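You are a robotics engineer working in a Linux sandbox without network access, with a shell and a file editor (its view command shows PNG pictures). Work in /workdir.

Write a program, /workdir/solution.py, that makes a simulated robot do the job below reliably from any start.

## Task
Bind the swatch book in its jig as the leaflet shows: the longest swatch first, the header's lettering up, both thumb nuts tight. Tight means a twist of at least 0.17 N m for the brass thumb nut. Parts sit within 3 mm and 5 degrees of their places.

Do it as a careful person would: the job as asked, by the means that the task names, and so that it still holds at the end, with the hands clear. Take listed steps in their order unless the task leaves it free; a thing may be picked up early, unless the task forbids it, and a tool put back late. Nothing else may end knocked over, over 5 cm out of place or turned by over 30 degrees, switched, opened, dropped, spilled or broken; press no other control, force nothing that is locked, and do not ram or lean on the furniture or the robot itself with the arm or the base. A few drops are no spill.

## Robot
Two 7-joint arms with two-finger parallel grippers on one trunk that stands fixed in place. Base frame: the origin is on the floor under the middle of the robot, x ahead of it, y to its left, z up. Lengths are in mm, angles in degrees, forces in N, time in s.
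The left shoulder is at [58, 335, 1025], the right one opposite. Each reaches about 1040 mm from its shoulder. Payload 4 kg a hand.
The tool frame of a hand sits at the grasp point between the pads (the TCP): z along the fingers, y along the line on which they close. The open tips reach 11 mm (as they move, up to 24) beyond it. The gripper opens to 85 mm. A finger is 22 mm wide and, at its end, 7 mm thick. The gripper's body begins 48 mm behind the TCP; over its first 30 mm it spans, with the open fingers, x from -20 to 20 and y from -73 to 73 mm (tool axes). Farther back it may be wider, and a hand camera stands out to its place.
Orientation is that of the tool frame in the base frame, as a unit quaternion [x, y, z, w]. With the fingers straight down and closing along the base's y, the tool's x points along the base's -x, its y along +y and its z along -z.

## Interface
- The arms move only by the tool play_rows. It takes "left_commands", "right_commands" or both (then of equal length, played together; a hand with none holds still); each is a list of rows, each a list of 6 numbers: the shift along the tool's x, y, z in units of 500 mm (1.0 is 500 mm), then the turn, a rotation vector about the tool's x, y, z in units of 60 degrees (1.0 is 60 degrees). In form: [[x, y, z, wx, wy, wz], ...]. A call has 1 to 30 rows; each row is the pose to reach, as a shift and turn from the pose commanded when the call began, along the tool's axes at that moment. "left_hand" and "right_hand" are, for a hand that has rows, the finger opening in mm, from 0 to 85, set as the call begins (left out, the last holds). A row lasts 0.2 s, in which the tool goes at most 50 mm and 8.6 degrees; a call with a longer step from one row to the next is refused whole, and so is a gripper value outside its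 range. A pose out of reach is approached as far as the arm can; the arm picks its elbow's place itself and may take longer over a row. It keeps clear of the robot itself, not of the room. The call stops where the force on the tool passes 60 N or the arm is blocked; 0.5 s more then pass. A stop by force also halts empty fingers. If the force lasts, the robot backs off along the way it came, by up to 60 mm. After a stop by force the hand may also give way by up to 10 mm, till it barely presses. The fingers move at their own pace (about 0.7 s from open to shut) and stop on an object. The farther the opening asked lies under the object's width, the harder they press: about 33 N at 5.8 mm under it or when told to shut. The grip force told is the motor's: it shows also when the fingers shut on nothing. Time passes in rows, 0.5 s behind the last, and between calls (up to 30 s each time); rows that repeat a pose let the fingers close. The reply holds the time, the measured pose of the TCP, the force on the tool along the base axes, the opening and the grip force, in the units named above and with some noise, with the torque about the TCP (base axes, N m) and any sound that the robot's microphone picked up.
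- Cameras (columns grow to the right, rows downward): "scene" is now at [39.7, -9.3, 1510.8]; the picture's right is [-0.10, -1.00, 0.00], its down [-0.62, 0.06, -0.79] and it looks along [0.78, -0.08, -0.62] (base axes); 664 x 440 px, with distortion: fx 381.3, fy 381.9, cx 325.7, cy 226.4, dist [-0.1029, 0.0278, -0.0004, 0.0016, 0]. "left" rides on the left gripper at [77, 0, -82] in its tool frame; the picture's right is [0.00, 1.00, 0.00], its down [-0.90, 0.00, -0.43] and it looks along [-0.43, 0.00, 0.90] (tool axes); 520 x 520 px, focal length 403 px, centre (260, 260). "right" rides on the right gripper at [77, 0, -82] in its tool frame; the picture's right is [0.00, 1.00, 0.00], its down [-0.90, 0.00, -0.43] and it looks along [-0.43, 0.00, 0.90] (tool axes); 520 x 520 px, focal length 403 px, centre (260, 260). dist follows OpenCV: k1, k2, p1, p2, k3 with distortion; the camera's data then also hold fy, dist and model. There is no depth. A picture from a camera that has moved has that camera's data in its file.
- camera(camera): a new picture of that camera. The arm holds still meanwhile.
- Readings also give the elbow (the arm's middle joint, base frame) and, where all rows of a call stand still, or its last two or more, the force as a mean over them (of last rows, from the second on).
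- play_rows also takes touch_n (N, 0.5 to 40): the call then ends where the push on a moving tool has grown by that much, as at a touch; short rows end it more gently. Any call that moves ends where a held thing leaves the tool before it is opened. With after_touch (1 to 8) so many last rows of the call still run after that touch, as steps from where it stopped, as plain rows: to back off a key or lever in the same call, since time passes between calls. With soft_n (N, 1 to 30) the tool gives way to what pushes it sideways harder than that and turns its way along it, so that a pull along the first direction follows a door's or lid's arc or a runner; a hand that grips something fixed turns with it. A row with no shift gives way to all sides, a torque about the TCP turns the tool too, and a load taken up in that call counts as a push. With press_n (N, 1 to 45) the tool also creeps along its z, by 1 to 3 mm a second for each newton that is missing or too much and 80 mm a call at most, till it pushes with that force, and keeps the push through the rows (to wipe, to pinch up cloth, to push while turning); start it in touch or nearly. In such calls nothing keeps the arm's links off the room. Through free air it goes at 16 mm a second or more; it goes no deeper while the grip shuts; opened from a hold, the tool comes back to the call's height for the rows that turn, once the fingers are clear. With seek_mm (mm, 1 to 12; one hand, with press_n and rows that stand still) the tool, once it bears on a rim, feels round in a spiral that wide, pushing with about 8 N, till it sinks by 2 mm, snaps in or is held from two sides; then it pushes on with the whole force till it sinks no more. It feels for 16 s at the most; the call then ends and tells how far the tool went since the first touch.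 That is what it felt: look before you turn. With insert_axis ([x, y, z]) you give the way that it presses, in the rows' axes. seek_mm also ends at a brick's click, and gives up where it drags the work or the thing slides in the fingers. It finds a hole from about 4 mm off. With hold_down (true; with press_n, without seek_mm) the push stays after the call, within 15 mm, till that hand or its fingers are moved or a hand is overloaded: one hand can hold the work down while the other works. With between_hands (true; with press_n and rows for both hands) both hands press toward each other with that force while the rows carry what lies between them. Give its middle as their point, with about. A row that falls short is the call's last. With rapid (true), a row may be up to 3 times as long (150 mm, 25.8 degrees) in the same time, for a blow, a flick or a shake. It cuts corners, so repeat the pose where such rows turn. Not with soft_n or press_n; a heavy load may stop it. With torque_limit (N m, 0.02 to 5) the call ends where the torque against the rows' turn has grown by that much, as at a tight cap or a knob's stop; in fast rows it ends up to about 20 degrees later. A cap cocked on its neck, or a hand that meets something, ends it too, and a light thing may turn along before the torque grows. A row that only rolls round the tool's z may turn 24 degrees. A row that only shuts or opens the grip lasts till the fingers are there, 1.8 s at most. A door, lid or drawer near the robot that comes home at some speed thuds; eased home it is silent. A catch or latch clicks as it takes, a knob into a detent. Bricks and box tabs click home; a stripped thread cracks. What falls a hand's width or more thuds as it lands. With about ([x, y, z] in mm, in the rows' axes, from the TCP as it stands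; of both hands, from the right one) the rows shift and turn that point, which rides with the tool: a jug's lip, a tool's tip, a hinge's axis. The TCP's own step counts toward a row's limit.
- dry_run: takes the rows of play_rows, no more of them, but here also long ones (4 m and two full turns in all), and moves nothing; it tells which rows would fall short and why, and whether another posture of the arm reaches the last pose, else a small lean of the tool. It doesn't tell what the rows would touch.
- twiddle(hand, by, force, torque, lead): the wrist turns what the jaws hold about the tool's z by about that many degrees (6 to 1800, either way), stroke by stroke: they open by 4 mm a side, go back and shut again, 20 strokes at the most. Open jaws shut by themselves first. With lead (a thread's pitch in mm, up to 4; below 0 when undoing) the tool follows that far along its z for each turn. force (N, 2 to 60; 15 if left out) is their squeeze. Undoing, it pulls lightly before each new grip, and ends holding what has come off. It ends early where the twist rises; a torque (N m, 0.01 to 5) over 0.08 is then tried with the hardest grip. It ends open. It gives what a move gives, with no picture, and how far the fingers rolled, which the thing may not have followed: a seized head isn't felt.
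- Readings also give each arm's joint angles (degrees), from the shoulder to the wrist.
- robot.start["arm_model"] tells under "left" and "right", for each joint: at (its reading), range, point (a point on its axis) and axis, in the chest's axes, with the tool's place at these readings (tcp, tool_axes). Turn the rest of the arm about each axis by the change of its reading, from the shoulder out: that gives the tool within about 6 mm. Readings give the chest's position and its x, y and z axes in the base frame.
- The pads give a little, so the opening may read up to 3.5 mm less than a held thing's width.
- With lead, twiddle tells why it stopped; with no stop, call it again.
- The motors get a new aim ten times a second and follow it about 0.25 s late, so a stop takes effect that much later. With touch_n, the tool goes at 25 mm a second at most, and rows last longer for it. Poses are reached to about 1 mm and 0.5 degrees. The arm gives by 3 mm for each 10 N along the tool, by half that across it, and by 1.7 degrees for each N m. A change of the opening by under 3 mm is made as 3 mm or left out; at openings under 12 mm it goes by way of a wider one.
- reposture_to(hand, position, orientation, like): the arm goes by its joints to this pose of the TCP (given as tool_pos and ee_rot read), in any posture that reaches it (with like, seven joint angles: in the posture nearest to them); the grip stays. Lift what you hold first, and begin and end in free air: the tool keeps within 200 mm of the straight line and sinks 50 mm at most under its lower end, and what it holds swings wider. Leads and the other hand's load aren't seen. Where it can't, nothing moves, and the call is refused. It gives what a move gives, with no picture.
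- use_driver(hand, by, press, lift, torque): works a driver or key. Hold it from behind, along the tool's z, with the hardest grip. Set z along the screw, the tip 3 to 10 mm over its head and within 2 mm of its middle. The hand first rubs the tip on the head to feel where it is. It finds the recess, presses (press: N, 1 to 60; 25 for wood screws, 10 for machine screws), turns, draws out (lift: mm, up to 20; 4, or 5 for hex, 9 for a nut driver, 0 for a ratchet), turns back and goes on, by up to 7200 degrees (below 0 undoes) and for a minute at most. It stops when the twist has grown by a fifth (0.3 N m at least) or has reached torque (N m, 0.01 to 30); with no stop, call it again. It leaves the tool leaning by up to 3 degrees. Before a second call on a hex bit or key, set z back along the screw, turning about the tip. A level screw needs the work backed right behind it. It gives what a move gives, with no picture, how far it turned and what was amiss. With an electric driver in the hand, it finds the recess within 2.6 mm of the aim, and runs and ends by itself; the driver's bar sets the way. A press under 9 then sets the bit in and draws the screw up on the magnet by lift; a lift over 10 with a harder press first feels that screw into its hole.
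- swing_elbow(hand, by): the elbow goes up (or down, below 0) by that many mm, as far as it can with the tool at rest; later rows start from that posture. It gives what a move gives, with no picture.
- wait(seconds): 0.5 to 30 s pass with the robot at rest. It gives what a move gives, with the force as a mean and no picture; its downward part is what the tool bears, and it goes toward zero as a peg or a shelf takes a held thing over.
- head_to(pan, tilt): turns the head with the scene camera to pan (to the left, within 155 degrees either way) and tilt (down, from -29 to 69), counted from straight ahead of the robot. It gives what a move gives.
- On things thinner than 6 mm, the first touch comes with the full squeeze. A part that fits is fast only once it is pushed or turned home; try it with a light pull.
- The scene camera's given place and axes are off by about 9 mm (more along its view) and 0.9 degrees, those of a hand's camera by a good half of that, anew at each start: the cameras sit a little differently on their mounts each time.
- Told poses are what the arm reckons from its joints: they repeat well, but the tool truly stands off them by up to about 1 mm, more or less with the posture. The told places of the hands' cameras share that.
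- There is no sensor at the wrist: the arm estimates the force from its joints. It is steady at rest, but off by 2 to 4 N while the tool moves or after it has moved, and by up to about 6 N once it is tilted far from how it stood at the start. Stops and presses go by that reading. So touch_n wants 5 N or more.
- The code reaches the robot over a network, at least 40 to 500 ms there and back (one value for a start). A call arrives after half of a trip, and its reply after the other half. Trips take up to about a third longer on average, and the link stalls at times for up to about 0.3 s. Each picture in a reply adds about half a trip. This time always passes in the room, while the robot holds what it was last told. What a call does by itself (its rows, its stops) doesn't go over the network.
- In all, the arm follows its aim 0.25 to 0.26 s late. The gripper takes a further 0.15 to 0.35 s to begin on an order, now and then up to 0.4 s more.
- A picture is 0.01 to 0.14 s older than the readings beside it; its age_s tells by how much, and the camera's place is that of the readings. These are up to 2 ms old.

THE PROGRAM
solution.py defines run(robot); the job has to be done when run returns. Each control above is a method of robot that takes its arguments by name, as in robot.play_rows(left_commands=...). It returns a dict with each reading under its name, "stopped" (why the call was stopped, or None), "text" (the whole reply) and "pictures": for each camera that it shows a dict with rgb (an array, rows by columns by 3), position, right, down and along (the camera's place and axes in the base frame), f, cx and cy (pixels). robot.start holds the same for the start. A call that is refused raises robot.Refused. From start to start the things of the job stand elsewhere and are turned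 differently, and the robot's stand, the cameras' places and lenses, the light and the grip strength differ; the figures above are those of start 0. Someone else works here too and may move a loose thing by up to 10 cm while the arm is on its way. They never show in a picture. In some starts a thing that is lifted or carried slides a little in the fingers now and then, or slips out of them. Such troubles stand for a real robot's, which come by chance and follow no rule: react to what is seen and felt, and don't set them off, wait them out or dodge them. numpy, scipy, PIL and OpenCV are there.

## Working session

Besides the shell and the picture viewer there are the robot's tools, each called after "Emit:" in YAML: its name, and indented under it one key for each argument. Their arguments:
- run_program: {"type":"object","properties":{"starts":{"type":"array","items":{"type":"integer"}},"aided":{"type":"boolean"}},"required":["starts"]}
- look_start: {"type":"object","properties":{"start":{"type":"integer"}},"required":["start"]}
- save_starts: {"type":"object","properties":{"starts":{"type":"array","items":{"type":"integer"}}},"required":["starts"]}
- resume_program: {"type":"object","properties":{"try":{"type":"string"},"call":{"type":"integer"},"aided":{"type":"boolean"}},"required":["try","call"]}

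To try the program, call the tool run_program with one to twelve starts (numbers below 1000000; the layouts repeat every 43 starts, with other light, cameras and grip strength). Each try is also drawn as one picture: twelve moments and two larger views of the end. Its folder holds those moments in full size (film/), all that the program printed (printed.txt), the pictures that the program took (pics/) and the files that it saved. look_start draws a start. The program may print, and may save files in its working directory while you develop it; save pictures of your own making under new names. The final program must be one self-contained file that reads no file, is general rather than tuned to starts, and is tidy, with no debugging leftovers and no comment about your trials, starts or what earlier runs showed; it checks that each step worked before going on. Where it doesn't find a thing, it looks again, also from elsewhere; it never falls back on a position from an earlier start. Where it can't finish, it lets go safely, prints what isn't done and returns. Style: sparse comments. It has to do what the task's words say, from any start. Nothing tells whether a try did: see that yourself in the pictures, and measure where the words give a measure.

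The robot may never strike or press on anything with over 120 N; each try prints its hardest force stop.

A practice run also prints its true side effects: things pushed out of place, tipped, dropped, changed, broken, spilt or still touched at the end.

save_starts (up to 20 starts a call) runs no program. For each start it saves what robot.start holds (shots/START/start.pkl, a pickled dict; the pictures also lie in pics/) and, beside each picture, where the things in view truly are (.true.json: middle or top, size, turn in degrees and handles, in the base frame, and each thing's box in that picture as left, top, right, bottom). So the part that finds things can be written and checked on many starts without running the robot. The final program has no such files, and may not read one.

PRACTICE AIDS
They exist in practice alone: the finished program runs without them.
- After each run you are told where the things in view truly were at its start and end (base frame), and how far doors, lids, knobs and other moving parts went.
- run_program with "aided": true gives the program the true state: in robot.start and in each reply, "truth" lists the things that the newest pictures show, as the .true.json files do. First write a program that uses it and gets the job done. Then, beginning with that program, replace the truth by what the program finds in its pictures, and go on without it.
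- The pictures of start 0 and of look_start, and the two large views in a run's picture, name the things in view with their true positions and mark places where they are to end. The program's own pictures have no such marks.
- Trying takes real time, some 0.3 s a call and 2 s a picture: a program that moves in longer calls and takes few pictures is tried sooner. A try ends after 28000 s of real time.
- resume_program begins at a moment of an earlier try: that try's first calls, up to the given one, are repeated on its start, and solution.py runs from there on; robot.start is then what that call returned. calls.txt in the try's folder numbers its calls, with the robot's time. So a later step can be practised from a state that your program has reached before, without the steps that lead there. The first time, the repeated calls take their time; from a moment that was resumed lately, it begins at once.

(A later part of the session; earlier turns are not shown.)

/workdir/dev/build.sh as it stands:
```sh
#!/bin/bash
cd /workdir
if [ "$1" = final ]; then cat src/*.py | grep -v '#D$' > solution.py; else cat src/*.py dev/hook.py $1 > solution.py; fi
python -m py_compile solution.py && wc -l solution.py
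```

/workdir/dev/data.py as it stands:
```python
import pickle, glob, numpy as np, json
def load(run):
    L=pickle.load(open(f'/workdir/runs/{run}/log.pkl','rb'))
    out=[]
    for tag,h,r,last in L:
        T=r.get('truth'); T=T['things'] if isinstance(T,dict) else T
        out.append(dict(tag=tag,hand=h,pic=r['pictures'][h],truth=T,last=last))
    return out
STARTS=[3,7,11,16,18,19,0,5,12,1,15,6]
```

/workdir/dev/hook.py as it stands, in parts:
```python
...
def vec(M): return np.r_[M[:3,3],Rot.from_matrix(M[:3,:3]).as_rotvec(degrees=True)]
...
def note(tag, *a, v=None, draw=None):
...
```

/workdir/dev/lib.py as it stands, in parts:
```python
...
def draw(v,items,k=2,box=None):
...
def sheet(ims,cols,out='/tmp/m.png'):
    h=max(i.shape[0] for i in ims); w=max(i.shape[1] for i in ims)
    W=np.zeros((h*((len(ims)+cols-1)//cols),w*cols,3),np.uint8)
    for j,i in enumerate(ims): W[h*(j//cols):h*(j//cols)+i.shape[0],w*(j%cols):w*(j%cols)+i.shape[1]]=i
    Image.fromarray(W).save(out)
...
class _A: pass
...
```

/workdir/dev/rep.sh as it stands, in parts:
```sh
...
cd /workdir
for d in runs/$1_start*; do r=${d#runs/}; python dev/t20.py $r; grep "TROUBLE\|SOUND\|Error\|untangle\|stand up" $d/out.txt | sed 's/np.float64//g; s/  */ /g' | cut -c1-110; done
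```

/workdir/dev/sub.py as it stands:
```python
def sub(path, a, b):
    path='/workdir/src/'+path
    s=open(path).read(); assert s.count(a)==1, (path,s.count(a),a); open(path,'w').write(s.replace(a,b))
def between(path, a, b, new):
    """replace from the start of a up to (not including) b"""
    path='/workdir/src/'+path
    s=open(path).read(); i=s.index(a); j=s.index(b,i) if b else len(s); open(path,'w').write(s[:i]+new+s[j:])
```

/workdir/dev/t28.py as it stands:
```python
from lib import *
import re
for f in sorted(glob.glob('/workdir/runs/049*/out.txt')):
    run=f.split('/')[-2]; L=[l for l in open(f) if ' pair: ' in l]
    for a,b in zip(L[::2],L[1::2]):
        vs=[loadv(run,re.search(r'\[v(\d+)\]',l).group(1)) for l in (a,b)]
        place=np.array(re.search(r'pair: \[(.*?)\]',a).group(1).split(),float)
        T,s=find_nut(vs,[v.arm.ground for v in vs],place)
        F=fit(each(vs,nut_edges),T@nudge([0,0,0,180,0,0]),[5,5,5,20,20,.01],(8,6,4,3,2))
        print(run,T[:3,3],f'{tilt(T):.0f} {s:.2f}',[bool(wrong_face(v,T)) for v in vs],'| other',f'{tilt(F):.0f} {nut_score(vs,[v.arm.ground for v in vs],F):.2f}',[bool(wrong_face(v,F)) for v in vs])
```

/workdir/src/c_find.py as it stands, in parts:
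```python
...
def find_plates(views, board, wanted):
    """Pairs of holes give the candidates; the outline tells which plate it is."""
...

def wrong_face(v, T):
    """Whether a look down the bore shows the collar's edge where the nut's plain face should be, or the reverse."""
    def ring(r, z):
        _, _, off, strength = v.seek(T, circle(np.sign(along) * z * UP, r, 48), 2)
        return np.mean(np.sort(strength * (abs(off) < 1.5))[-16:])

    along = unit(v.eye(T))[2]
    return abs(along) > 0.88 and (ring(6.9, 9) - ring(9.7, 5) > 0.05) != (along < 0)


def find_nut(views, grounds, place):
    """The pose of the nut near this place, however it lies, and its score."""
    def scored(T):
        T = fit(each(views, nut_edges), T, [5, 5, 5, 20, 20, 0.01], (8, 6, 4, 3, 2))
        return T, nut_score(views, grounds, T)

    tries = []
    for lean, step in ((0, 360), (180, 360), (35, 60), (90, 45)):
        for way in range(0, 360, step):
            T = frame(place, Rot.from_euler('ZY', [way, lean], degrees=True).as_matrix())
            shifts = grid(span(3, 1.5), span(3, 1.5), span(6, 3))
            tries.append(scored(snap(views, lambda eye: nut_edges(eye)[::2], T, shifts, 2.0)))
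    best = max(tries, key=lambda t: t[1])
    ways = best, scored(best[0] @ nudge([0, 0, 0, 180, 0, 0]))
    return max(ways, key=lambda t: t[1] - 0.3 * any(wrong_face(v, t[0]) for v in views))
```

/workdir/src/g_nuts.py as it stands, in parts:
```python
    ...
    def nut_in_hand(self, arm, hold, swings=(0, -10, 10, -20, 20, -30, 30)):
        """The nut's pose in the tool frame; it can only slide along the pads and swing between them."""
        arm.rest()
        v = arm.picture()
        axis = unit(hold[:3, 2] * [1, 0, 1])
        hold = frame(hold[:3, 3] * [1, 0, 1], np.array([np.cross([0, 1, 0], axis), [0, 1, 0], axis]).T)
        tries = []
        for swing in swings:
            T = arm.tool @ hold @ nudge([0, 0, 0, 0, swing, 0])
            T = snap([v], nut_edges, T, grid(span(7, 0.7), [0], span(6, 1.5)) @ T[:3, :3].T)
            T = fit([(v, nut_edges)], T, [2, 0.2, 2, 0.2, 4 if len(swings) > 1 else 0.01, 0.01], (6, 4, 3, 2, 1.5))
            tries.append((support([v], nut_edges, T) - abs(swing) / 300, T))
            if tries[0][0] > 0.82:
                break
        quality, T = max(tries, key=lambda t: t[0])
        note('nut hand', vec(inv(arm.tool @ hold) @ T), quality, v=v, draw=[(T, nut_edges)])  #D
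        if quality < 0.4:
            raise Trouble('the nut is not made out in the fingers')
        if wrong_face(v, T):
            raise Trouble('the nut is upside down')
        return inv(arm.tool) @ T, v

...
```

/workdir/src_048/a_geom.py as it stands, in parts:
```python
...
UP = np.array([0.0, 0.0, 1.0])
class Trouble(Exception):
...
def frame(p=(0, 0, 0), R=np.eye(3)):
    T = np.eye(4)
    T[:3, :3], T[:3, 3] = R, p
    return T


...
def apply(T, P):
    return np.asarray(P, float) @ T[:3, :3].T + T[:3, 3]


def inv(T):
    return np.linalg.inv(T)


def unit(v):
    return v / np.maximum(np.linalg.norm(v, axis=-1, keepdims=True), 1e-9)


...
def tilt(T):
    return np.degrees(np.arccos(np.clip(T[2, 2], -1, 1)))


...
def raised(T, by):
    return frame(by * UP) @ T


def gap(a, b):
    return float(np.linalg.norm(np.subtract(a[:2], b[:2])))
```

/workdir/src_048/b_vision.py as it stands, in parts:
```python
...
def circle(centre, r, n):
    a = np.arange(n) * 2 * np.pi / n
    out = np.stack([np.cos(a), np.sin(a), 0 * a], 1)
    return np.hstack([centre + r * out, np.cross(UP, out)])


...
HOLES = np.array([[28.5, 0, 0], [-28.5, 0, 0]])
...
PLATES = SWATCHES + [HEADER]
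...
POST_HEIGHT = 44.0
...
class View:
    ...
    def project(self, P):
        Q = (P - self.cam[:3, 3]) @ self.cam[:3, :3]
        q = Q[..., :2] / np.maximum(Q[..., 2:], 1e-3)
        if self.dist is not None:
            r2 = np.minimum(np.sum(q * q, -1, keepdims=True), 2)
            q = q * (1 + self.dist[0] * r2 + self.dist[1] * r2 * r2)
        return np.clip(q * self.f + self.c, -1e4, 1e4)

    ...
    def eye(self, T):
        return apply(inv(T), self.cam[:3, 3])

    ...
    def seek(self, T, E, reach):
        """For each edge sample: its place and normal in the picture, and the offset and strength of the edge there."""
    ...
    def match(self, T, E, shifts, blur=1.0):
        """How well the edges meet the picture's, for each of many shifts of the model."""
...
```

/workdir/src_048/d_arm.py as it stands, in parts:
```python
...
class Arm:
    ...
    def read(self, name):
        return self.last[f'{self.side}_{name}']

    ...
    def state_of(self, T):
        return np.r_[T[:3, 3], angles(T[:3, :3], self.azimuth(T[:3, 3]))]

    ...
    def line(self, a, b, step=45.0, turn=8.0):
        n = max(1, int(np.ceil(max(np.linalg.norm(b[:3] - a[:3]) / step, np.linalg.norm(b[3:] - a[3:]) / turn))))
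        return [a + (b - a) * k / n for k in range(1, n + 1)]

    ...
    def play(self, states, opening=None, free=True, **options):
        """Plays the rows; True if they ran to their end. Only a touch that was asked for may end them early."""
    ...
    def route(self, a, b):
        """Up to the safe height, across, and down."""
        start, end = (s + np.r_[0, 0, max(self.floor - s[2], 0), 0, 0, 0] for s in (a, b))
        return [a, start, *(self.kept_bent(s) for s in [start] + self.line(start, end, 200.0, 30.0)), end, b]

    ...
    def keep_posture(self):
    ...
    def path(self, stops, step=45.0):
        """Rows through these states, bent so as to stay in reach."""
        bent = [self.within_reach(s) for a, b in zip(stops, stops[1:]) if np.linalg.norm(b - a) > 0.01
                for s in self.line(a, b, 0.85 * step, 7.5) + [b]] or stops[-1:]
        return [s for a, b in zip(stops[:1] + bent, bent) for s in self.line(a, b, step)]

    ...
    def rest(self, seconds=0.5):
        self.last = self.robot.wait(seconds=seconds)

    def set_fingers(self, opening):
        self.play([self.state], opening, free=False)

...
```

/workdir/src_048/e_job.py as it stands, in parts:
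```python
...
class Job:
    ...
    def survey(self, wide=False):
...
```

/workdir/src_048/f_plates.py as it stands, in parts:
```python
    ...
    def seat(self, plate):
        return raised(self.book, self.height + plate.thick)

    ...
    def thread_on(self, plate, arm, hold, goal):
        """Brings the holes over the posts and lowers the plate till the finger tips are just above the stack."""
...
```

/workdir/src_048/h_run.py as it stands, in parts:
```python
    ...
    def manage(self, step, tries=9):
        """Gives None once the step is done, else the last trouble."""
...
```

```bash
cd /workdir; python - <<'E'
import sys; sys.path.insert(0,'dev')
from sub import *
between('c_find.py','def wrong_face(','def find_nut(','''def wrong_face(views, T):
    """Whether looks down the bore show the collar's edge where the nut's plain face should be, or the reverse."""
    rings, side = [], np.sign(views[0].eye(T)[2])
    for v in views:
        if side * unit(v.eye(T))[2] > 0.88:
            _, _, off, strength = v.seek(T, circle(side * 9 * UP, 6.9, 48), 2)
            rings.append(np.percentile(strength * (abs(off) < 1.5), 70))
    return bool(rings) and (max(rings) > 0.065) != (side < 0)


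''')
sub('c_find.py','t[1] - 0.3 * any(wrong_face(v, t[0]) for v in views))','t[1] - 0.2 * wrong_face(views, t[0]))')
sub('g_nuts.py','if wrong_face(v, T):','if wrong_face([v], T):')
E
cd dev; sed -i 's/\[bool(wrong_face(v,T)) for v in vs\]/wrong_face(vs,T)/; s/\[bool(wrong_face(v,F)) for v in vs\]/wrong_face(vs,F)/' t28.py; python t28.py | grep -v " 57 \| 2[89] \| 8[89] "; cat fake.py; python - <<'E'
import pickle
d=pickle.load(open('/workdir/runs/052_start547/v3.pkl','rb')); print([t for t in d['truth'] if 'swatch' in t['name']][:2])
E
```

```text
049_start461 [ 568.43 -125.64  745.02] 180 0.70 False | other 0 0.69 True
049_start465 [487.41 -93.54 750.12] 1 0.79 False | other 174 0.55 True
049_start465 [ 609.49 -184.52  762.69] 2 0.71 False | other 178 0.49 True
049_start470 [ 465.   -250.72  745.19] 175 0.62 False | other 6 0.61 True
049_start504 [ 568.67 -125.71  743.95] 180 0.69 False | other 2 0.68 True
049_start513 [ 466.01 -250.41  745.39] 180 0.61 False | other 2 0.61 True
049_start547 [ 568.58 -125.41  743.76] 179 0.71 False | other 1 0.70 True
049_start556 [ 465.32 -250.43  744.32] 178 0.70 False | other 5 0.66 True
049_start590 [ 568.6  -124.91  745.47] 180 0.69 False | other 2 0.67 True
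049_start599 [ 465.11 -250.33  745.11] 176 0.69 False | other 7 0.62 True
049_start599 [ 656.68 -530.58  751.15] 33 0.83 False | other 150 0.48 False
049_start633 [ 568.7  -125.43  744.95] 180 0.70 False | other 1 0.66 True
049_start642 [ 465.65 -250.32  743.48] 179 0.67 False | other 3 0.64 True
from lib import *
class FakeRobot:
    Refused=ValueError
    start=pickle.load(open('/workdir/shots/1/start.pkl','rb'))
def fake(xb,yb):
    job=Job(FakeRobot()); job.board=level([xb,yb,752],90); job.book=level([xb+30,yb+77.5,760],90)
    for p,dy in zip(SWATCHES,(275,-185,185,-275)): job.loose[p]=level([xb+p.length/2-45.5,yb+dy,766],0)
    job.loose[HEADER]=level([xb-80,yb+50,769],90)
    job.risers=[b for p,T in job.loose.items() for b in p.risers(T)]
    for a in job.arms: a.floor=852
    return job
def bend(arm,T):
    w=apply(T,-WRIST*UP)-arm.shoulder; d=min(np.linalg.norm(w),733)
    e=np.arccos((314**2+d*d-420**2)/(2*314*d))-np.arcsin(w[2]/d)
    u=-np.sin(e)*unit(w*[1,1,0])-np.cos(e)*UP
    return np.degrees(np.arcsin(T[:3,2]@u))
[{'name': 'blue linen swatch', 'centre': [503.0, 19.0, 743.0], 'size': [225.0, 54.0, 6.0], 'yaw': -90.0, 'tilt': 0, 'foot_top_z': [740.0, 746.0]}, {'name': 'cream linen swatch', 'centre': [750.0, -165.0, 763.0], 'size': [190.0, 54.0, 6.0], 'yaw': 180.0, 'tilt': 0, 'foot_top_z': [760.0, 766.0]}]
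```

```bash
cd /workdir; cat > dev/x_drop.py <<'E'
def _run(robot):
    rng=np.random.default_rng(int(abs(robot.start['left_tool_pos'][0]*1000+robot.start['right_tool_pos'][1]*77))+SEED)
    job=Job(robot); dropped=set(); thread_on=job.thread_on; survey=job.survey; K=[0]
    def truth():
        return [(t['name'].split()[0],t['centre'],t['yaw'],t.get('tilt'),t.get('foot_top_z')) for t in robot.truth or [] if t['name'].endswith(('linen swatch','header'))]
    def fake(plate,arm,hold,goal):
        if plate in dropped: return thread_on(plate,arm,hold,goal)
        dropped.add(plate)
        turned=inv(job.seat(plate))@goal
        side=job.book[:3,1]*np.sign(job.book[:3,1]@(arm.shoulder-job.book[:3,3])); ahead=(job.book@turned)[:3,0]
        lead=apply(inv(hold),[0,0,20])[0]-HOLES[1,0]
        def tool_for(z,shift=(0,0,0)): return frame(shift)@raised(job.book,z+plate.thick)@turned@inv(hold)
        H=tool_for(POST_HEIGHT+16,side*44-ahead*max(lead+35,10))
        stops=arm.route(arm.state,arm.state_of(H))+[arm.state_of(tool_for(POST_HEIGHT+12))]
        states=arm.path(stops,20.0); k=int(rng.uniform(0.15,1)*len(states))+1
        states=arm.path([arm.state]+states[:k][2::3]+[states[:k][-1]])
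        for part in np.array_split(states,len(states)//16+1):
            arm.play(arm.line(arm.state,part[0])+list(part[1:])); arm.keep_posture()
        note('DROP',plate.name,k,arm.state); arm.held=None; arm.set_fingers(62); arm.rest(1.5); arm.held=plate.width+20
        raise Trouble('dropped')
    def saved(wide=False):
        survey(wide)
        if dropped:
            K[0]+=1; note('SAVED',K[0],wide,{p.length:(vec(T),tilt(T)) for p,T in job.loose.items() if p in dropped})
            pickle.dump(dict(views=[dict(rgb=v.rgb.astype(np.uint8),cam=v.cam,free=v.free,f=v.f,c=v.c,tool=None,ground=v.arm.ground,truth=v.truth) for v in job.views],book=job.book,board=job.board,risers=job.risers,stack=len(job.stack),nuts=job.nuts),open(f's{K[0]}.pkl','wb'))
    pic=Arm.picture
    def picture(self):
        v=pic(self); v.truth=robot.truth; return v
    Arm.picture=picture
    job.thread_on=fake; job.survey=saved
    for plate in PLATES:
        t=job.manage(functools.partial(job.lay,plate),5)
        note('RESULT',plate.name,t); print(plate.name,t)
        if t: break
    job.manage(job.park,2)
SEED=0
E
dev/build.sh dev/x_drop.py
```

```text
1749 solution.py
```

Emit:
run_program:
  starts: [860,861,862,863,864,865,866,867,868,869,870,871]
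  aided: true

```text
start 860: the program ran to its end; ended at 345 s after 203 calls; force stops 0; side effects: none; picture: runs/054_start860/film.png
truly, at the start (base frame, mm): blue linen swatch middle [750.0, 245.0, 763.0], turned -180.0 degrees; cream linen swatch middle [750.0, -215.0, 763.0], turned -180.0 degrees; red linen swatch middle [750.0, 155.0, 763.0], turned -180.0 degrees; yellow linen swatch middle [750.0, -305.0, 763.0], turned -180.0 degrees; walnut header middle [670.0, 20.0, 764.0], turned -90.0 degrees; brass thumb nut middle [649.0, -123.0, 759.0], turned -144.0 degrees; brass thumb nut middle [604.0, -182.0, 759.0], turned 3.0 degrees
truly, at the end (base frame, mm): blue linen swatch middle [733.0, 42.0, 771.0], turned -111.0 degrees; cream linen swatch middle [750.0, -215.0, 763.0], turned 180.0 degrees; red linen swatch middle [750.0, 155.0, 763.0], turned 180.0 degrees; yellow linen swatch middle [750.0, -305.0, 763.0], turned 180.0 degrees; walnut header middle [670.0, 20.0, 764.0], turned -90.0 degrees; brass thumb nut middle [649.0, -123.0, 759.0], turned -145.0 degrees; brass thumb nut middle [604.0, -182.0, 759.0], turned 3.0 degrees; yellow air stapler middle [433.0, 931.0, 762.0], turned -82.0 degrees
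truly, parts that move: yellow air stapler magazine slide slides from 0 (shut) to 110 (open) mm: 0 at the start, 0 to 0 on the way, 0 at the end; yellow air stapler trigger turns from 0 (shut) to 14 (open) degrees: -0 at the start, -0 to -0 on the way, -0 at the end
225 mm swatch the fingers met something

start 861: the program ran to its end; ended at 352 s after 150 calls; force stops 0; side effects: none; picture: runs/054_start861/film.png
truly, at the start (base frame, mm): blue linen swatch middle [650.0, 195.0, 763.0], turned 180.0 degrees; cream linen swatch middle [650.0, -265.0, 763.0], turned 180.0 degrees; red linen swatch middle [650.0, 105.0, 763.0], turned 180.0 degrees; yellow linen swatch middle [650.0, -355.0, 763.0], turned 180.0 degrees; walnut header middle [570.0, -30.0, 764.0], turned -90.0 degrees; brass thumb nut middle [535.0, 121.0, 759.0], turned -32.0 degrees; brass thumb nut middle [744.0, -333.0, 759.0], turned -142.0 degrees; binding jig middle [650.0, -80.0, 750.0], turned -90.0 degrees; swatch book back middle [680.0, -80.0, 778.0], turned -90.0 degrees
truly, at the end (base frame, mm): blue linen swatch middle [650.0, -77.0, 763.0], turned -89.0 degrees; cream linen swatch middle [650.0, -265.0, 763.0], turned 180.0 degrees; red linen swatch middle [650.0, 105.0, 763.0], turned 180.0 degrees; yellow linen swatch middle [650.0, -355.0, 763.0], turned 180.0 degrees; walnut header middle [570.0, -30.0, 764.0], turned -90.0 degrees; brass thumb nut middle [535.0, 121.0, 759.0], turned -32.0 degrees; brass thumb nut middle [744.0, -333.0, 759.0], turned -142.0 degrees; seat foam middle [830.0, 600.0, 772.0]; bare seat pad middle [830.0, 600.0, 747.0], turned -94.0 degrees
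225 mm swatch it is out of reach

start 862: the program ran to its end; ended at 649 s after 294 calls; force stops 0; side effects: none; picture: runs/054_start862/film.png
truly, at the start (base frame, mm): blue linen swatch middle [650.0, 145.0, 763.0], turned 180.0 degrees; cream linen swatch middle [650.0, -315.0, 763.0], turned 180.0 degrees; red linen swatch middle [650.0, 55.0, 763.0], turned 180.0 degrees; yellow linen swatch middle [650.0, -405.0, 763.0], turned 180.0 degrees; walnut header middle [570.0, -80.0, 764.0], turned -90.0 degrees; brass thumb nut middle [550.0, -153.0, 759.0], turned 86.0 degrees; brass thumb nut middle [536.0, 20.0, 759.0], turned -35.0 degrees; binding jig middle [650.0, -130.0, 750.0], turned -90.0 degrees; swatch book back middle [680.0, -130.0, 778.0], turned -90.0 degrees
truly, at the end (base frame, mm): blue linen swatch middle [680.0, -120.0, 763.0], turned -90.0 degrees; cream linen swatch middle [681.0, -104.0, 769.0], turned -90.0 degrees; red linen swatch middle [638.0, -101.0, 767.0], turned -90.0 degrees; yellow linen swatch middle [650.0, -405.0, 763.0], turned 180.0 degrees; walnut header middle [570.0, -80.0, 764.0], turned -90.0 degrees; brass thumb nut middle [550.0, -153.0, 759.0], turned 86.0 degrees; brass thumb nut middle [536.0, 20.0, 759.0], turned -35.0 degrees; seat foam middle [830.0, 550.0, 772.0]; bare seat pad middle [830.0, 550.0, 747.0], turned -94.0 degrees
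225 mm swatch None
190 mm swatch None
155 mm swatch it is out of reach

start 863: the program ran to its end; ended at 485 s after 274 calls; force stops 0; side effects: none; picture: runs/054_start863/film.png
truly, at the start (base frame, mm): blue linen swatch middle [650.0, 295.0, 763.0], turned 180.0 degrees; cream linen swatch middle [650.0, -165.0, 763.0], turned 180.0 degrees; red linen swatch middle [650.0, 205.0, 763.0], turned 180.0 degrees; yellow linen swatch middle [650.0, -255.0, 763.0], turned 180.0 degrees; walnut header middle [570.0, 70.0, 764.0], turned -90.0 degrees; brass thumb nut middle [489.0, -27.0, 749.0], turned 168.0 degrees; brass thumb nut middle [617.0, -56.0, 759.0], turned 91.0 degrees; binding jig middle [650.0, 20.0, 750.0], turned -90.0 degrees; swatch book back middle [680.0, 20.0, 778.0], turned -90.0 degrees
truly, at the end (base frame, mm): blue linen swatch middle [679.0, 29.0, 763.0], turned -90.0 degrees; cream linen swatch middle [680.0, 47.0, 769.0], turned -90.0 degrees; red linen swatch middle [632.0, 34.0, 766.0], turned -90.0 degrees; yellow linen swatch middle [650.0, -255.0, 763.0], turned 180.0 degrees; walnut header middle [570.0, 70.0, 764.0], turned -90.0 degrees; brass thumb nut middle [489.0, -27.0, 749.0], turned 168.0 degrees; brass thumb nut middle [617.0, -56.0, 759.0], turned 91.0 degrees; seat foam middle [830.0, 700.0, 772.0]; bare seat pad middle [830.0, 700.0, 747.0], turned -94.0 degrees
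225 mm swatch None
190 mm swatch None
155 mm swatch it is out of reach

start 864: the program ran to its end; ended at 408 s after 209 calls; force stops 0; side effects: none; picture: runs/054_start864/film.png
truly, at the start (base frame, mm): blue linen swatch middle [700.0, 195.0, 763.0], turned 180.0 degrees; cream linen swatch middle [700.0, -265.0, 763.0], turned 180.0 degrees; red linen swatch middle [700.0, 105.0, 763.0], turned 180.0 degrees; yellow linen swatch middle [700.0, -355.0, 763.0], turned 180.0 degrees; walnut header middle [620.0, -30.0, 764.0], turned -90.0 degrees; brass thumb nut middle [558.0, -76.0, 759.0], turned 110.0 degrees; brass thumb nut middle [569.0, -206.0, 759.0], turned 36.0 degrees; binding jig middle [700.0, -80.0, 750.0], turned -90.0 degrees; swatch book back middle [730.0, -80.0, 778.0], turned -90.0 degrees
truly, at the end (base frame, mm): blue linen swatch middle [730.0, -71.0, 763.0], turned -90.0 degrees; cream linen swatch middle [684.0, -64.0, 763.0], turned -91.0 degrees; red linen swatch middle [701.0, 107.0, 763.0], turned 179.0 degrees; yellow linen swatch middle [700.0, -355.0, 763.0], turned 180.0 degrees; walnut header middle [620.0, -30.0, 764.0], turned -90.0 degrees; brass thumb nut middle [558.0, -76.0, 759.0], turned 110.0 degrees; brass thumb nut middle [569.0, -206.0, 759.0], turned 36.0 degrees
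225 mm swatch None
190 mm swatch it is out of reach

start 865: the program ran to its end; ended at 607 s after 268 calls; force stops 0; side effects: none; picture: runs/054_start865/film.png
truly, at the start (base frame, mm): blue linen swatch middle [750.0, 195.0, 763.0], turned 180.0 degrees; cream linen swatch middle [750.0, -265.0, 763.0], turned 180.0 degrees; red linen swatch middle [750.0, 105.0, 763.0], turned 180.0 degrees; yellow linen swatch middle [750.0, -355.0, 763.0], turned 180.0 degrees; walnut header middle [670.0, -30.0, 764.0], turned -90.0 degrees; brass thumb nut middle [640.0, 118.0, 759.0], turned 127.0 degrees; brass thumb nut middle [654.0, -383.0, 759.0], turned 8.0 degrees; binding jig middle [750.0, -80.0, 750.0], turned -90.0 degrees; swatch book back middle [780.0, -80.0, 778.0], turned -90.0 degrees
truly, at the end (base frame, mm): blue linen swatch middle [780.0, -70.0, 763.0], turned -89.0 degrees; cream linen swatch middle [747.0, -59.0, 767.0], turned -86.0 degrees; red linen swatch middle [750.0, 105.0, 763.0], turned 180.0 degrees; yellow linen swatch middle [750.0, -355.0, 763.0], turned 180.0 degrees; walnut header middle [670.0, -30.0, 764.0], turned -90.0 degrees; brass thumb nut middle [640.0, 118.0, 759.0], turned 127.0 degrees; brass thumb nut middle [654.0, -383.0, 759.0], turned 8.0 degrees
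225 mm swatch None
190 mm swatch it is out of reach

start 866: the program ran to its end; ended at 468 s after 247 calls; force stops 0; side effects: none; picture: runs/054_start866/film.png
truly, at the start (base frame, mm): blue linen swatch middle [650.0, 295.0, 763.0], turned -180.0 degrees; cream linen swatch middle [650.0, -165.0, 763.0], turned -180.0 degrees; red linen swatch middle [650.0, 205.0, 763.0], turned -180.0 degrees; yellow linen swatch middle [650.0, -255.0, 763.0], turned -180.0 degrees; walnut header middle [570.0, 70.0, 764.0], turned -90.0 degrees; brass thumb nut middle [524.0, -188.0, 759.0], turned -33.0 degrees; brass thumb nut middle [547.0, -235.0, 759.0], turned 32.0 degrees; binding jig middle [650.0, 20.0, 750.0], turned -90.0 degrees; swatch book back middle [680.0, 20.0, 778.0], turned -90.0 degrees
truly, at the end (base frame, mm): blue linen swatch middle [679.0, 29.0, 763.0], turned -90.0 degrees; cream linen swatch middle [634.0, 36.0, 763.0], turned -90.0 degrees; red linen swatch middle [657.0, 203.0, 763.0], turned -179.0 degrees; yellow linen swatch middle [650.0, -255.0, 763.0], turned 180.0 degrees; walnut header middle [570.0, 70.0, 764.0], turned -90.0 degrees; brass thumb nut middle [524.0, -188.0, 759.0], turned -33.0 degrees; brass thumb nut middle [547.0, -235.0, 759.0], turned 32.0 degrees; seat foam middle [830.0, 700.0, 772.0]; bare seat pad middle [830.0, 700.0, 747.0], turned -94.0 degrees
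225 mm swatch None
190 mm swatch it is out of reach

start 867: the program ran to its end; ended at 515 s after 250 calls; force stops 0; side effects: none; picture: runs/054_start867/film.png
truly, at the start (base frame, mm): blue linen swatch middle [700.0, 145.0, 763.0], turned -180.0 degrees; cream linen swatch middle [700.0, -315.0, 763.0], turned -180.0 degrees; red linen swatch middle [700.0, 55.0, 763.0], turned -180.0 degrees; yellow linen swatch middle [700.0, -405.0, 763.0], turned -180.0 degrees; walnut header middle [620.0, -80.0, 764.0], turned -90.0 degrees; brass thumb nut middle [695.0, -467.0, 759.0], turned -2.0 degrees; brass thumb nut middle [540.0, -188.0, 751.0], turned 75.0 degrees; binding jig middle [700.0, -130.0, 750.0], turned -90.0 degrees; swatch book back middle [730.0, -130.0, 778.0], turned -90.0 degrees
truly, at the end (base frame, mm): blue linen swatch middle [729.0, -122.0, 763.0], turned -90.0 degrees; cream linen swatch middle [684.0, -113.0, 763.0], turned -91.0 degrees; red linen swatch middle [700.0, 55.0, 763.0], turned -180.0 degrees; yellow linen swatch middle [700.0, -405.0, 763.0], turned -180.0 degrees; walnut header middle [620.0, -79.0, 764.0], turned -91.0 degrees; brass thumb nut middle [695.0, -467.0, 759.0], turned -2.0 degrees; brass thumb nut middle [540.0, -188.0, 751.0], turned 75.0 degrees
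225 mm swatch None
190 mm swatch it is out of reach

start 868: the program ran to its end; ended at 419 s after 171 calls; force stops 0; side effects: none; picture: runs/054_start868/film.png
truly, at the start (base frame, mm): blue linen swatch middle [750.0, 295.0, 763.0], turned 180.0 degrees; cream linen swatch middle [750.0, -165.0, 763.0], turned 180.0 degrees; red linen swatch middle [750.0, 205.0, 763.0], turned 180.0 degrees; yellow linen swatch middle [750.0, -255.0, 763.0], turned 180.0 degrees; walnut header middle [670.0, 70.0, 764.0], turned -90.0 degrees; brass thumb nut middle [782.0, -314.0, 759.0], turned 3.0 degrees; brass thumb nut middle [659.0, -38.0, 759.0], turned 38.0 degrees
truly, at the end (base frame, mm): blue linen swatch middle [748.0, 27.0, 763.0], turned -91.0 degrees; cream linen swatch middle [750.0, -165.0, 763.0], turned 180.0 degrees; red linen swatch middle [750.0, 205.0, 763.0], turned 180.0 degrees; yellow linen swatch middle [750.0, -255.0, 763.0], turned 180.0 degrees; walnut header middle [670.0, 70.0, 764.0], turned -90.0 degrees; brass thumb nut middle [782.0, -314.0, 759.0], turned 3.0 degrees; brass thumb nut middle [659.0, -38.0, 759.0], turned 38.0 degrees
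225 mm swatch it is out of reach

start 869: the program ran to its end; ended at 479 s after 207 calls; force stops 0; side effects: none; picture: runs/054_start869/film.png
truly, at the start (base frame, mm): blue linen swatch middle [650.0, 195.0, 763.0], turned 180.0 degrees; cream linen swatch middle [650.0, -265.0, 763.0], turned 180.0 degrees; red linen swatch middle [650.0, 105.0, 763.0], turned 180.0 degrees; yellow linen swatch middle [650.0, -355.0, 763.0], turned 180.0 degrees; walnut header middle [570.0, -30.0, 764.0], turned -90.0 degrees; brass thumb nut middle [501.0, -26.0, 759.0], turned -27.0 degrees; brass thumb nut middle [596.0, -207.0, 759.0], turned -80.0 degrees; binding jig middle [650.0, -80.0, 750.0], turned -90.0 degrees; swatch book back middle [680.0, -80.0, 778.0], turned -90.0 degrees
truly, at the end (base frame, mm): blue linen swatch middle [680.0, -71.0, 763.0], turned -90.0 degrees; cream linen swatch middle [624.0, -75.0, 759.0], turned -90.0 degrees; red linen swatch middle [650.0, 105.0, 763.0], turned 180.0 degrees; yellow linen swatch middle [650.0, -355.0, 763.0], turned 180.0 degrees; walnut header middle [570.0, -30.0, 764.0], turned -90.0 degrees; brass thumb nut middle [501.0, -26.0, 759.0], turned -27.0 degrees; brass thumb nut middle [596.0, -207.0, 759.0], turned -80.0 degrees; seat foam middle [830.0, 600.0, 772.0]; bare seat pad middle [830.0, 600.0, 747.0], turned -94.0 degrees
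225 mm swatch None
190 mm swatch it is out of reach

start 870: the program ran to its end; ended at 475 s after 225 calls; force stops 0; side effects: none; picture: runs/054_start870/film.png
truly, at the start (base frame, mm): blue linen swatch middle [700.0, 245.0, 763.0], turned 180.0 degrees; cream linen swatch middle [700.0, -215.0, 763.0], turned 180.0 degrees; red linen swatch middle [700.0, 155.0, 763.0], turned 180.0 degrees; yellow linen swatch middle [700.0, -305.0, 763.0], turned 180.0 degrees; walnut header middle [620.0, 20.0, 764.0], turned -90.0 degrees; brass thumb nut middle [670.0, -119.0, 759.0], turned 81.0 degrees; brass thumb nut middle [558.0, -29.0, 759.0], turned 2.0 degrees; binding jig middle [700.0, -30.0, 750.0], turned -90.0 degrees; swatch book back middle [730.0, -30.0, 778.0], turned -90.0 degrees
truly, at the end (base frame, mm): blue linen swatch middle [730.0, -21.0, 763.0], turned -90.0 degrees; cream linen swatch middle [687.0, -14.0, 769.0], turned -90.0 degrees; red linen swatch middle [700.0, 159.0, 763.0], turned -179.0 degrees; yellow linen swatch middle [700.0, -305.0, 763.0], turned 180.0 degrees; walnut header middle [620.0, 20.0, 764.0], turned -90.0 degrees; brass thumb nut middle [670.0, -119.0, 759.0], turned 81.0 degrees; brass thumb nut middle [558.0, -29.0, 759.0], turned 2.0 degrees
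225 mm swatch None
190 mm swatch it is out of reach

start 871: the program ran to its end; ended at 676 s after 338 calls; force stops 0; side effects: none; picture: runs/054_start871/film.png
truly, at the start (base frame, mm): blue linen swatch middle [650.0, 145.0, 763.0], turned 180.0 degrees; cream linen swatch middle [650.0, -315.0, 763.0], turned 180.0 degrees; red linen swatch middle [650.0, 55.0, 763.0], turned 180.0 degrees; yellow linen swatch middle [650.0, -405.0, 763.0], turned 180.0 degrees; walnut header middle [570.0, -80.0, 764.0], turned -90.0 degrees; brass thumb nut middle [516.0, 41.0, 759.0], turned 137.0 degrees; brass thumb nut middle [488.0, -73.0, 749.0], turned -53.0 degrees; binding jig middle [650.0, -130.0, 750.0], turned -90.0 degrees; swatch book back middle [680.0, -130.0, 778.0], turned -90.0 degrees; pliers middle [873.0, 250.0, 748.0], turned 2.0 degrees; tape measure middle [898.0, 134.0, 773.0], turned -88.0 degrees
truly, at the end (base frame, mm): blue linen swatch middle [681.0, -121.0, 763.0], turned -89.0 degrees; cream linen swatch middle [681.0, -103.0, 769.0], turned -90.0 degrees; red linen swatch middle [681.0, -86.0, 775.0], turned -90.0 degrees; yellow linen swatch middle [635.0, -117.0, 769.0], turned -89.0 degrees; walnut header middle [570.0, -80.0, 764.0], turned -90.0 degrees; brass thumb nut middle [516.0, 41.0, 759.0], turned 137.0 degrees; brass thumb nut middle [488.0, -73.0, 749.0], turned -52.0 degrees; yellow air stapler magazine slide middle [315.0, 768.0, 762.0], slid to 0.0 (shut 0.0, open 110.0); blue-striped screwdriver middle [602.0, 876.0, 755.0], turned 25.0 degrees; yellow air stapler middle [333.0, 831.0, 762.0], turned -82.0 degrees; seat foam middle [830.0, 550.0, 772.0]; bare seat pad middle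 [830.0, 550.0, 747.0], turned -94.0 degrees
truly, parts that move: yellow air stapler magazine slide slides from 0 (shut) to 110 (open) mm: 0 at the start, 0 to 0 on the way, 0 at the end
225 mm swatch None
190 mm swatch None
155 mm swatch None
120 mm swatch it is out of reach
```

```bash
cd /workdir; for d in runs/054_*; do echo $d; grep "DROP\|TROUBLE\|RESULT" $d/out.txt | sed 's/np.float64//g; s/  */ /g' | cut -c1-110 | awk '{k=$0; sub(/^[0-9]+ t[0-9]+ /,"",k); if (k!=p) print "   " $0; p=k}' | grep -v "dropped\|None"; done; cd dev; cat >> lib.py <<'E'
def loads(run,k):
    d=pickle.load(open(f'/workdir/runs/{run}/s{k}.pkl','rb')); vs=[]
    for e in d['views']:
        c=e['cam']; v=View(dict(rgb=e['rgb'],position=c[:3,3],right=c[:3,0],down=c[:3,1],along=c[:3,2],f=e['f'][0],cx=e['c'][0]+.5,cy=e['c'][1]+.5)); v.free=e['free']; v.d=e
        v.arm=_A(); v.arm.ground=e['ground']; vs.append(v)
    d['views']=vs; d['truth']={t['name'].split()[0]:t for v in vs for t in v.d['truth'] if t['name'].endswith(('linen swatch','header'))}
    return d
COL=dict(zip(('blue','cream','red','yellow','walnut'),PLATES))
E
cat > t29.py <<'E'
from lib import *
import os
for f in sorted(glob.glob('/workdir/runs/054*')):
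    run=f.split('/')[-1]; last=None
    for k in range(1,30):
        if not os.path.exists(f'{f}/s{k}.pkl'): break
        d=loads(run,k); name=list(COL)[d['stack']]; p=COL[name]; t=d['truth'].get(name)
        if t is None or (name,t['centre'])==last: continue
        last=(name,t['centre'])
        L=find_plates(d['views'],d['board'],PLATES[d['stack']:])
        rel=apply(inv(d['book']),t['centre'])
        s=f"{run} {k} {name} rel{rel.round(0)} yaw {t['yaw']} tilt {t['tilt']} {t['foot_top_z']}"
        if p in L:
            T=L[p]; c=apply(T,[p.head-p.length/2,0,-p.thick/2]); s+=f" | est {(c-t['centre']).round(1)} tilt {tilt(T):.1f}"
        print(s)
E
python t29.py
```

```text
runs/054_start860
   60 t107 DROP: 225 mm swatch 20 [737.2 30.5 851.2 67.26 50.05 0.27]
   94 t163 TROUBLE: the fingers met something
   199 t335 RESULT: 225 mm swatch the fingers met something
runs/054_start861
   54 t91 DROP: 225 mm swatch 29 [650.8 -73.4 836.7 90.06 29.9 -0.1 ]
   82 t131 TROUBLE: it is out of reach
   148 t348 RESULT: 225 mm swatch it is out of reach
runs/054_start862
   54 t105 DROP: 225 mm swatch 6 [649.12 84.46 850.85 19.87 30.02 -0.12]
   126 t232 DROP: 190 mm swatch 16 [ 636.92 -172.78 850.95 67.57 19.96 -0.01]
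   191 t350 DROP: 155 mm swatch 21 [ 658.56 -112.5 835. 90.4 29.96 -0. ]
   220 t401 TROUBLE: it is out of reach
   292 t645 RESULT: 155 mm swatch it is out of reach
runs/054_start863
   53 t85 TROUBLE: it slipped out of the fingers
   124 t191 DROP: 190 mm swatch 27 [679.3 34.1 833.6 89.75 24.91 -0.03]
   175 t282 DROP: 155 mm swatch 24 [635.6 23. 838.6 90.2 29.84 0.11]
   203 t326 TROUBLE: it is out of reach
   272 t481 RESULT: 155 mm swatch it is out of reach
runs/054_start864
   53 t94 DROP: 225 mm swatch 9 [698.39 112.33 851.75 27.18 35.08 0.01]
   116 t201 DROP: 190 mm swatch 16 [686.38 -75.99 851.25 89.92 25.04 -0.02]
   141 t243 TROUBLE: it is out of reach
   207 t404 RESULT: 190 mm swatch it is out of reach
runs/054_start865
   56 t104 DROP: 225 mm swatch 28 [737. -81.6 835.9 90.26 45.33 -0.02]
   84 t151 TROUBLE: it is out of reach
   168 t331 DROP: 190 mm swatch 25 [750.63 -73.57 835.66 90.33 30.03 -2.11]
   197 t379 TROUBLE: it is out of reach
   266 t603 RESULT: 190 mm swatch it is out of reach
runs/054_start866
   52 t87 DROP: 225 mm swatch 10 [648.97 178.1 852.81 39.31 9.92 -0.04]
   84 t136 TROUBLE: it slipped out of the fingers
   148 t236 DROP: 190 mm swatch 18 [634.35 14.98 838.54 89.68 19.9 -0.02]
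   176 t278 TROUBLE: it is out of reach
   245 t464 RESULT: 190 mm swatch it is out of reach
runs/054_start867
   51 t85 TROUBLE: it slipped out of the fingers
   89 t148 DROP: 225 mm swatch 18 [690. -65.8 851.3 69.87 29.76 -0.3 ]
   150 t243 DROP: 190 mm swatch 18 [ 685.1 -126.27 837.06 89.25 25.03 -0.02]
   179 t287 TROUBLE: it is out of reach
   248 t512 RESULT: 190 mm swatch it is out of reach
runs/054_start868
   72 t136 DROP: 225 mm swatch 22 [763.71 19.97 840.94 90.05 35. -4.02]
   101 t185 TROUBLE: it is out of reach
   169 t414 RESULT: 225 mm swatch it is out of reach
runs/054_start869
   54 t105 DROP: 225 mm swatch 19 [638.7 -32.3 849.2 74.99 29.9 0.14]
   114 t212 DROP: 190 mm swatch 15 [635.33 -90.78 850.14 82.17 20.13 -0.05]
   139 t256 TROUBLE: it is out of reach
   205 t475 RESULT: 190 mm swatch it is out of reach
runs/054_start870
   57 t103 DROP: 225 mm swatch 6 [697.94 183.68 850.84 20.03 39.92 -0.16]
   128 t212 DROP: 190 mm swatch 21 [686.68 -26.27 851.44 90. 25.21 -0.03]
   154 t253 TROUBLE: it is out of reach
   223 t471 RESULT: 190 mm swatch it is out of reach
runs/054_start871
   54 t100 DROP: 225 mm swatch 7 [648.51 70.18 850.74 24.85 29.95 -0. ]
   116 t207 DROP: 190 mm swatch 5 [ 637.65 -279.35 850.19 17.01 19.97 -0.15]
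   184 t323 DROP: 155 mm swatch 9 [637.07 -10.93 850.39 33.79 29.95 -0.07]
   246 t435 DROP: 120 mm swatch 25 [ 636.62 -123.79 850.59 90.07 20.05 0.03]
   270 t478 TROUBLE: it is out of reach
   336 t672 RESULT: 120 mm swatch it is out of reach
054_start860 1 blue rel[-4. 47. 11.] yaw -111.0 tilt 2 [766.0, 776.0] | est [ 0.  -0.3  0.5] tilt 0.0
054_start861 1 blue rel[-74.  30.   3.] yaw -89.0 tilt 0 [760.0, 766.0] | est [0.5 0.4 0.4] tilt 0.0
054_start862 1 blue rel[138.  36.  10.] yaw -162.0 tilt 7 [758.0, 780.0] | est [ 0.2 -0.1  0. ] tilt 7.0
054_start862 2 cream rel[-107.   39.   23.] yaw -112.0 tilt 16 [752.0, 812.0] | est [-1.8 -0.1  0.4] tilt 15.7
054_start862 3 red rel[-47.  43.   8.] yaw -90.0 tilt 28 [752.0, 782.0] | est [-2.7 -0.3 -0.5] tilt 0.0
054_start863 1 blue rel[198.  27.   3.] yaw -179.0 tilt 0 [760.0, 766.0] | est [-0.   0.  -0.3] tilt 0.0
054_start863 2 cream rel[-49.  -0.   9.] yaw -90.0 tilt 0 [766.0, 772.0] | est [-0.3  0.5 -0.3] tilt 0.0
054_start863 3 red rel[-62.  47.   6.] yaw -90.0 tilt 24 [752.0, 780.0] | est [-1.9  0.1  1.6] tilt 0.0
054_start864 1 blue rel[114.  34.  10.] yaw -153.0 tilt 0 [766.0, 772.0] | est [-1.7  1.2 -0.3] tilt 0.0
054_start864 2 cream rel[-60.  46.   4.] yaw -91.0 tilt 17 [752.0, 775.0] | est [-1.8  0.5 -1.3] tilt 16.6
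054_start865 1 blue rel[-77.  46.   2.] yaw -90.0 tilt 13 [752.0, 770.0] | est [ 0.2  0.2 -4. ] tilt 0.0
054_start865 3 cream rel[-55.  33.   8.] yaw -86.0 tilt 22 [752.0, 782.0] | est [  1.    0.8 -10.2] tilt 0.0
054_start866 1 blue rel[76. 38. 10.] yaw -141.0 tilt 1 [765.0, 776.0] | est [0.8 0.  0.4] tilt 0.0
054_start866 2 blue rel[78. 37.  9.] yaw -142.0 tilt 1 [765.0, 776.0] | est [0.5 0.5 1.4] tilt 0.0
054_start866 3 cream rel[-60.  45.   2.] yaw -90.0 tilt 18 [752.0, 774.0] | est [ 1.4  0.5 -7.3] tilt 0.0
054_start867 1 blue rel[-18.  46.  11.] yaw -107.0 tilt 13 [757.0, 784.0] | est [-0.1  0.4  0.3] tilt 14.0
054_start867 2 cream rel[-59.  45.   4.] yaw -91.0 tilt 18 [752.0, 775.0] | est [ 0.5  0.8 -8.3] tilt 0.0
054_start868 1 blue rel[-69.  32.   3.] yaw -91.0 tilt 6 [757.0, 769.0] | est [-0.2  0.   0.1] tilt 0.0
054_start869 1 blue rel[-29.  43.   3.] yaw -103.0 tilt 6 [752.0, 777.0] | est [-1.2  0.2 -0. ] tilt 5.9
054_start869 2 cream rel[-71.  55.  -2.] yaw -90.0 tilt 9 [752.0, 767.0] | est [-1.1  0.1 -2.8] tilt 0.0
054_start870 1 blue rel[141.  34.   9.] yaw -162.0 tilt 7 [758.0, 779.0] | est [-0.3 -2.7 -2. ] tilt 0.0
054_start870 2 cream rel[-60.  43.   9.] yaw -90.0 tilt 0 [766.0, 772.0] | est [-0.5 -0.6  0.5] tilt 0.0
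054_start871 1 blue rel[121.  37.  10.] yaw -156.0 tilt 0 [766.0, 772.0] | est [0.1 0.7 0.2] tilt 0.0
054_start871 2 cream rel[-222.   33.    7.] yaw -163.0 tilt 4 [756.0, 775.0] | est [ 0.1  0.5 -0.1] tilt 3.1
054_start871 3 red rel[53. 38. 13.] yaw -150.0 tilt 15 [760.0, 784.0] | est [-0.6  1.   0.4] tilt 16.6
054_start871 4 yellow rel[-63.  46.  10.] yaw -89.0 tilt 32 [752.0, 786.0] | est [ -0.8  -4.3 -15.5] tilt 0.0
```

```bash
cd /workdir; python - <<'E'
import glob,re
n=0;runs=0
for f in sorted(glob.glob('runs/0[0-5]*/out.txt')):
    L=open(f).read().split('\n'); last=None
    for l in L:
        m=re.match(r'(\d+) t(\d+) (hover|nut hover): (\S*)',l)
        if m: last=m; n+=1
        m=re.match(r'(\d+) t(\d+) TROUBLE: it slipped',l)
        if m and last: print(f.split('/')[1],last.group(3),last.group(4)[:6],'calls',int(m.group(1))-int(last.group(1)),'t',int(m.group(2))-int(last.group(2)))
print(n)
E
```

```text
011_start18 hover header calls 5 t 7
011_start2 hover 225 calls 16 t 23
011_start2 hover 225 calls 6 t 8
011_start3 hover 225 calls 5 t 8
013_start1 hover 225 calls 26 t 35
013_start1 hover 190 calls 5 t 8
013_start18 nut hover [ calls 4 t 8
013_start18 nut hover [-0.03 calls 5 t 8
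013_start18 nut hover [ calls 36 t 41
013_start2 nut hover [-0.19 calls 6 t 9
013_start3 nut hover [-0.11 calls 6 t 10
016_start3 nut hover [ calls 5 t 8
016_start3 nut hover [0.08 calls 8 t 14
016_start8 hover 225 calls 6 t 9
016_start8 hover 225 calls 5 t 7
025_start8 hover 225 calls 5 t 7
033_start8 hover 190 calls 5 t 7
033_start8 nut hover [ calls 6 t 10
038_start50 nut hover [-0.47 calls 5 t 8
039_start48 hover header calls 6 t 8
039_start52 hover 225 calls 4 t 8
042_start56 hover 190 calls 6 t 8
042_start56 nut hover [ calls 5 t 7
042_start56 nut hover [ calls 5 t 7
043_start20 hover 155 calls 5 t 8
043_start20 nut hover [-0.62 calls 6 t 10
043_start20 nut hover [-0.51 calls 5 t 8
043_start23 nut hover [-0.2 calls 5 t 7
043_start26 hover header calls 5 t 9
052_start470 nut hover [-0.18 calls 5 t 7
052_start470 nut hover [-0.22 calls 6 t 10
052_start513 nut hover [-0.39 calls 5 t 9
052_start547 hover 225 calls 6 t 11
052_start642 nut hover [-0. calls 7 t 12
052_start642 nut hover [0.37 calls 6 t 9
054_start863 hover 225 calls 6 t 8
054_start866 hover 225 calls 5 t 8
054_start867 hover 225 calls 5 t 8
616
```

```bash
cd /workdir/dev; cat > t30.py <<'E'
from lib import *
ims=[]
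for run,k in (('860',1),('861',1),('862',3),('863',3),('864',2),('865',3),('868',1),('869',2),('870',2),('871',4),('866',3),('865',1)):
    d=loads('054_start'+run,k); name=list(COL)[d['stack']]; t=d['truth'][name]; c=np.array(t['centre'])
    v=min(d['views'],key=lambda v:gap(v.project(c),v.c))
    im=draw(v,[],1,(v.project(c),190)).copy(); cv2.putText(im,f"{run} {name} tilt {t['tilt']}",(4,16),0,.55,(255,255,255),1); ims.append(im)
sheet(ims,4)
E
python t30.py
```

```text
(no output)
```

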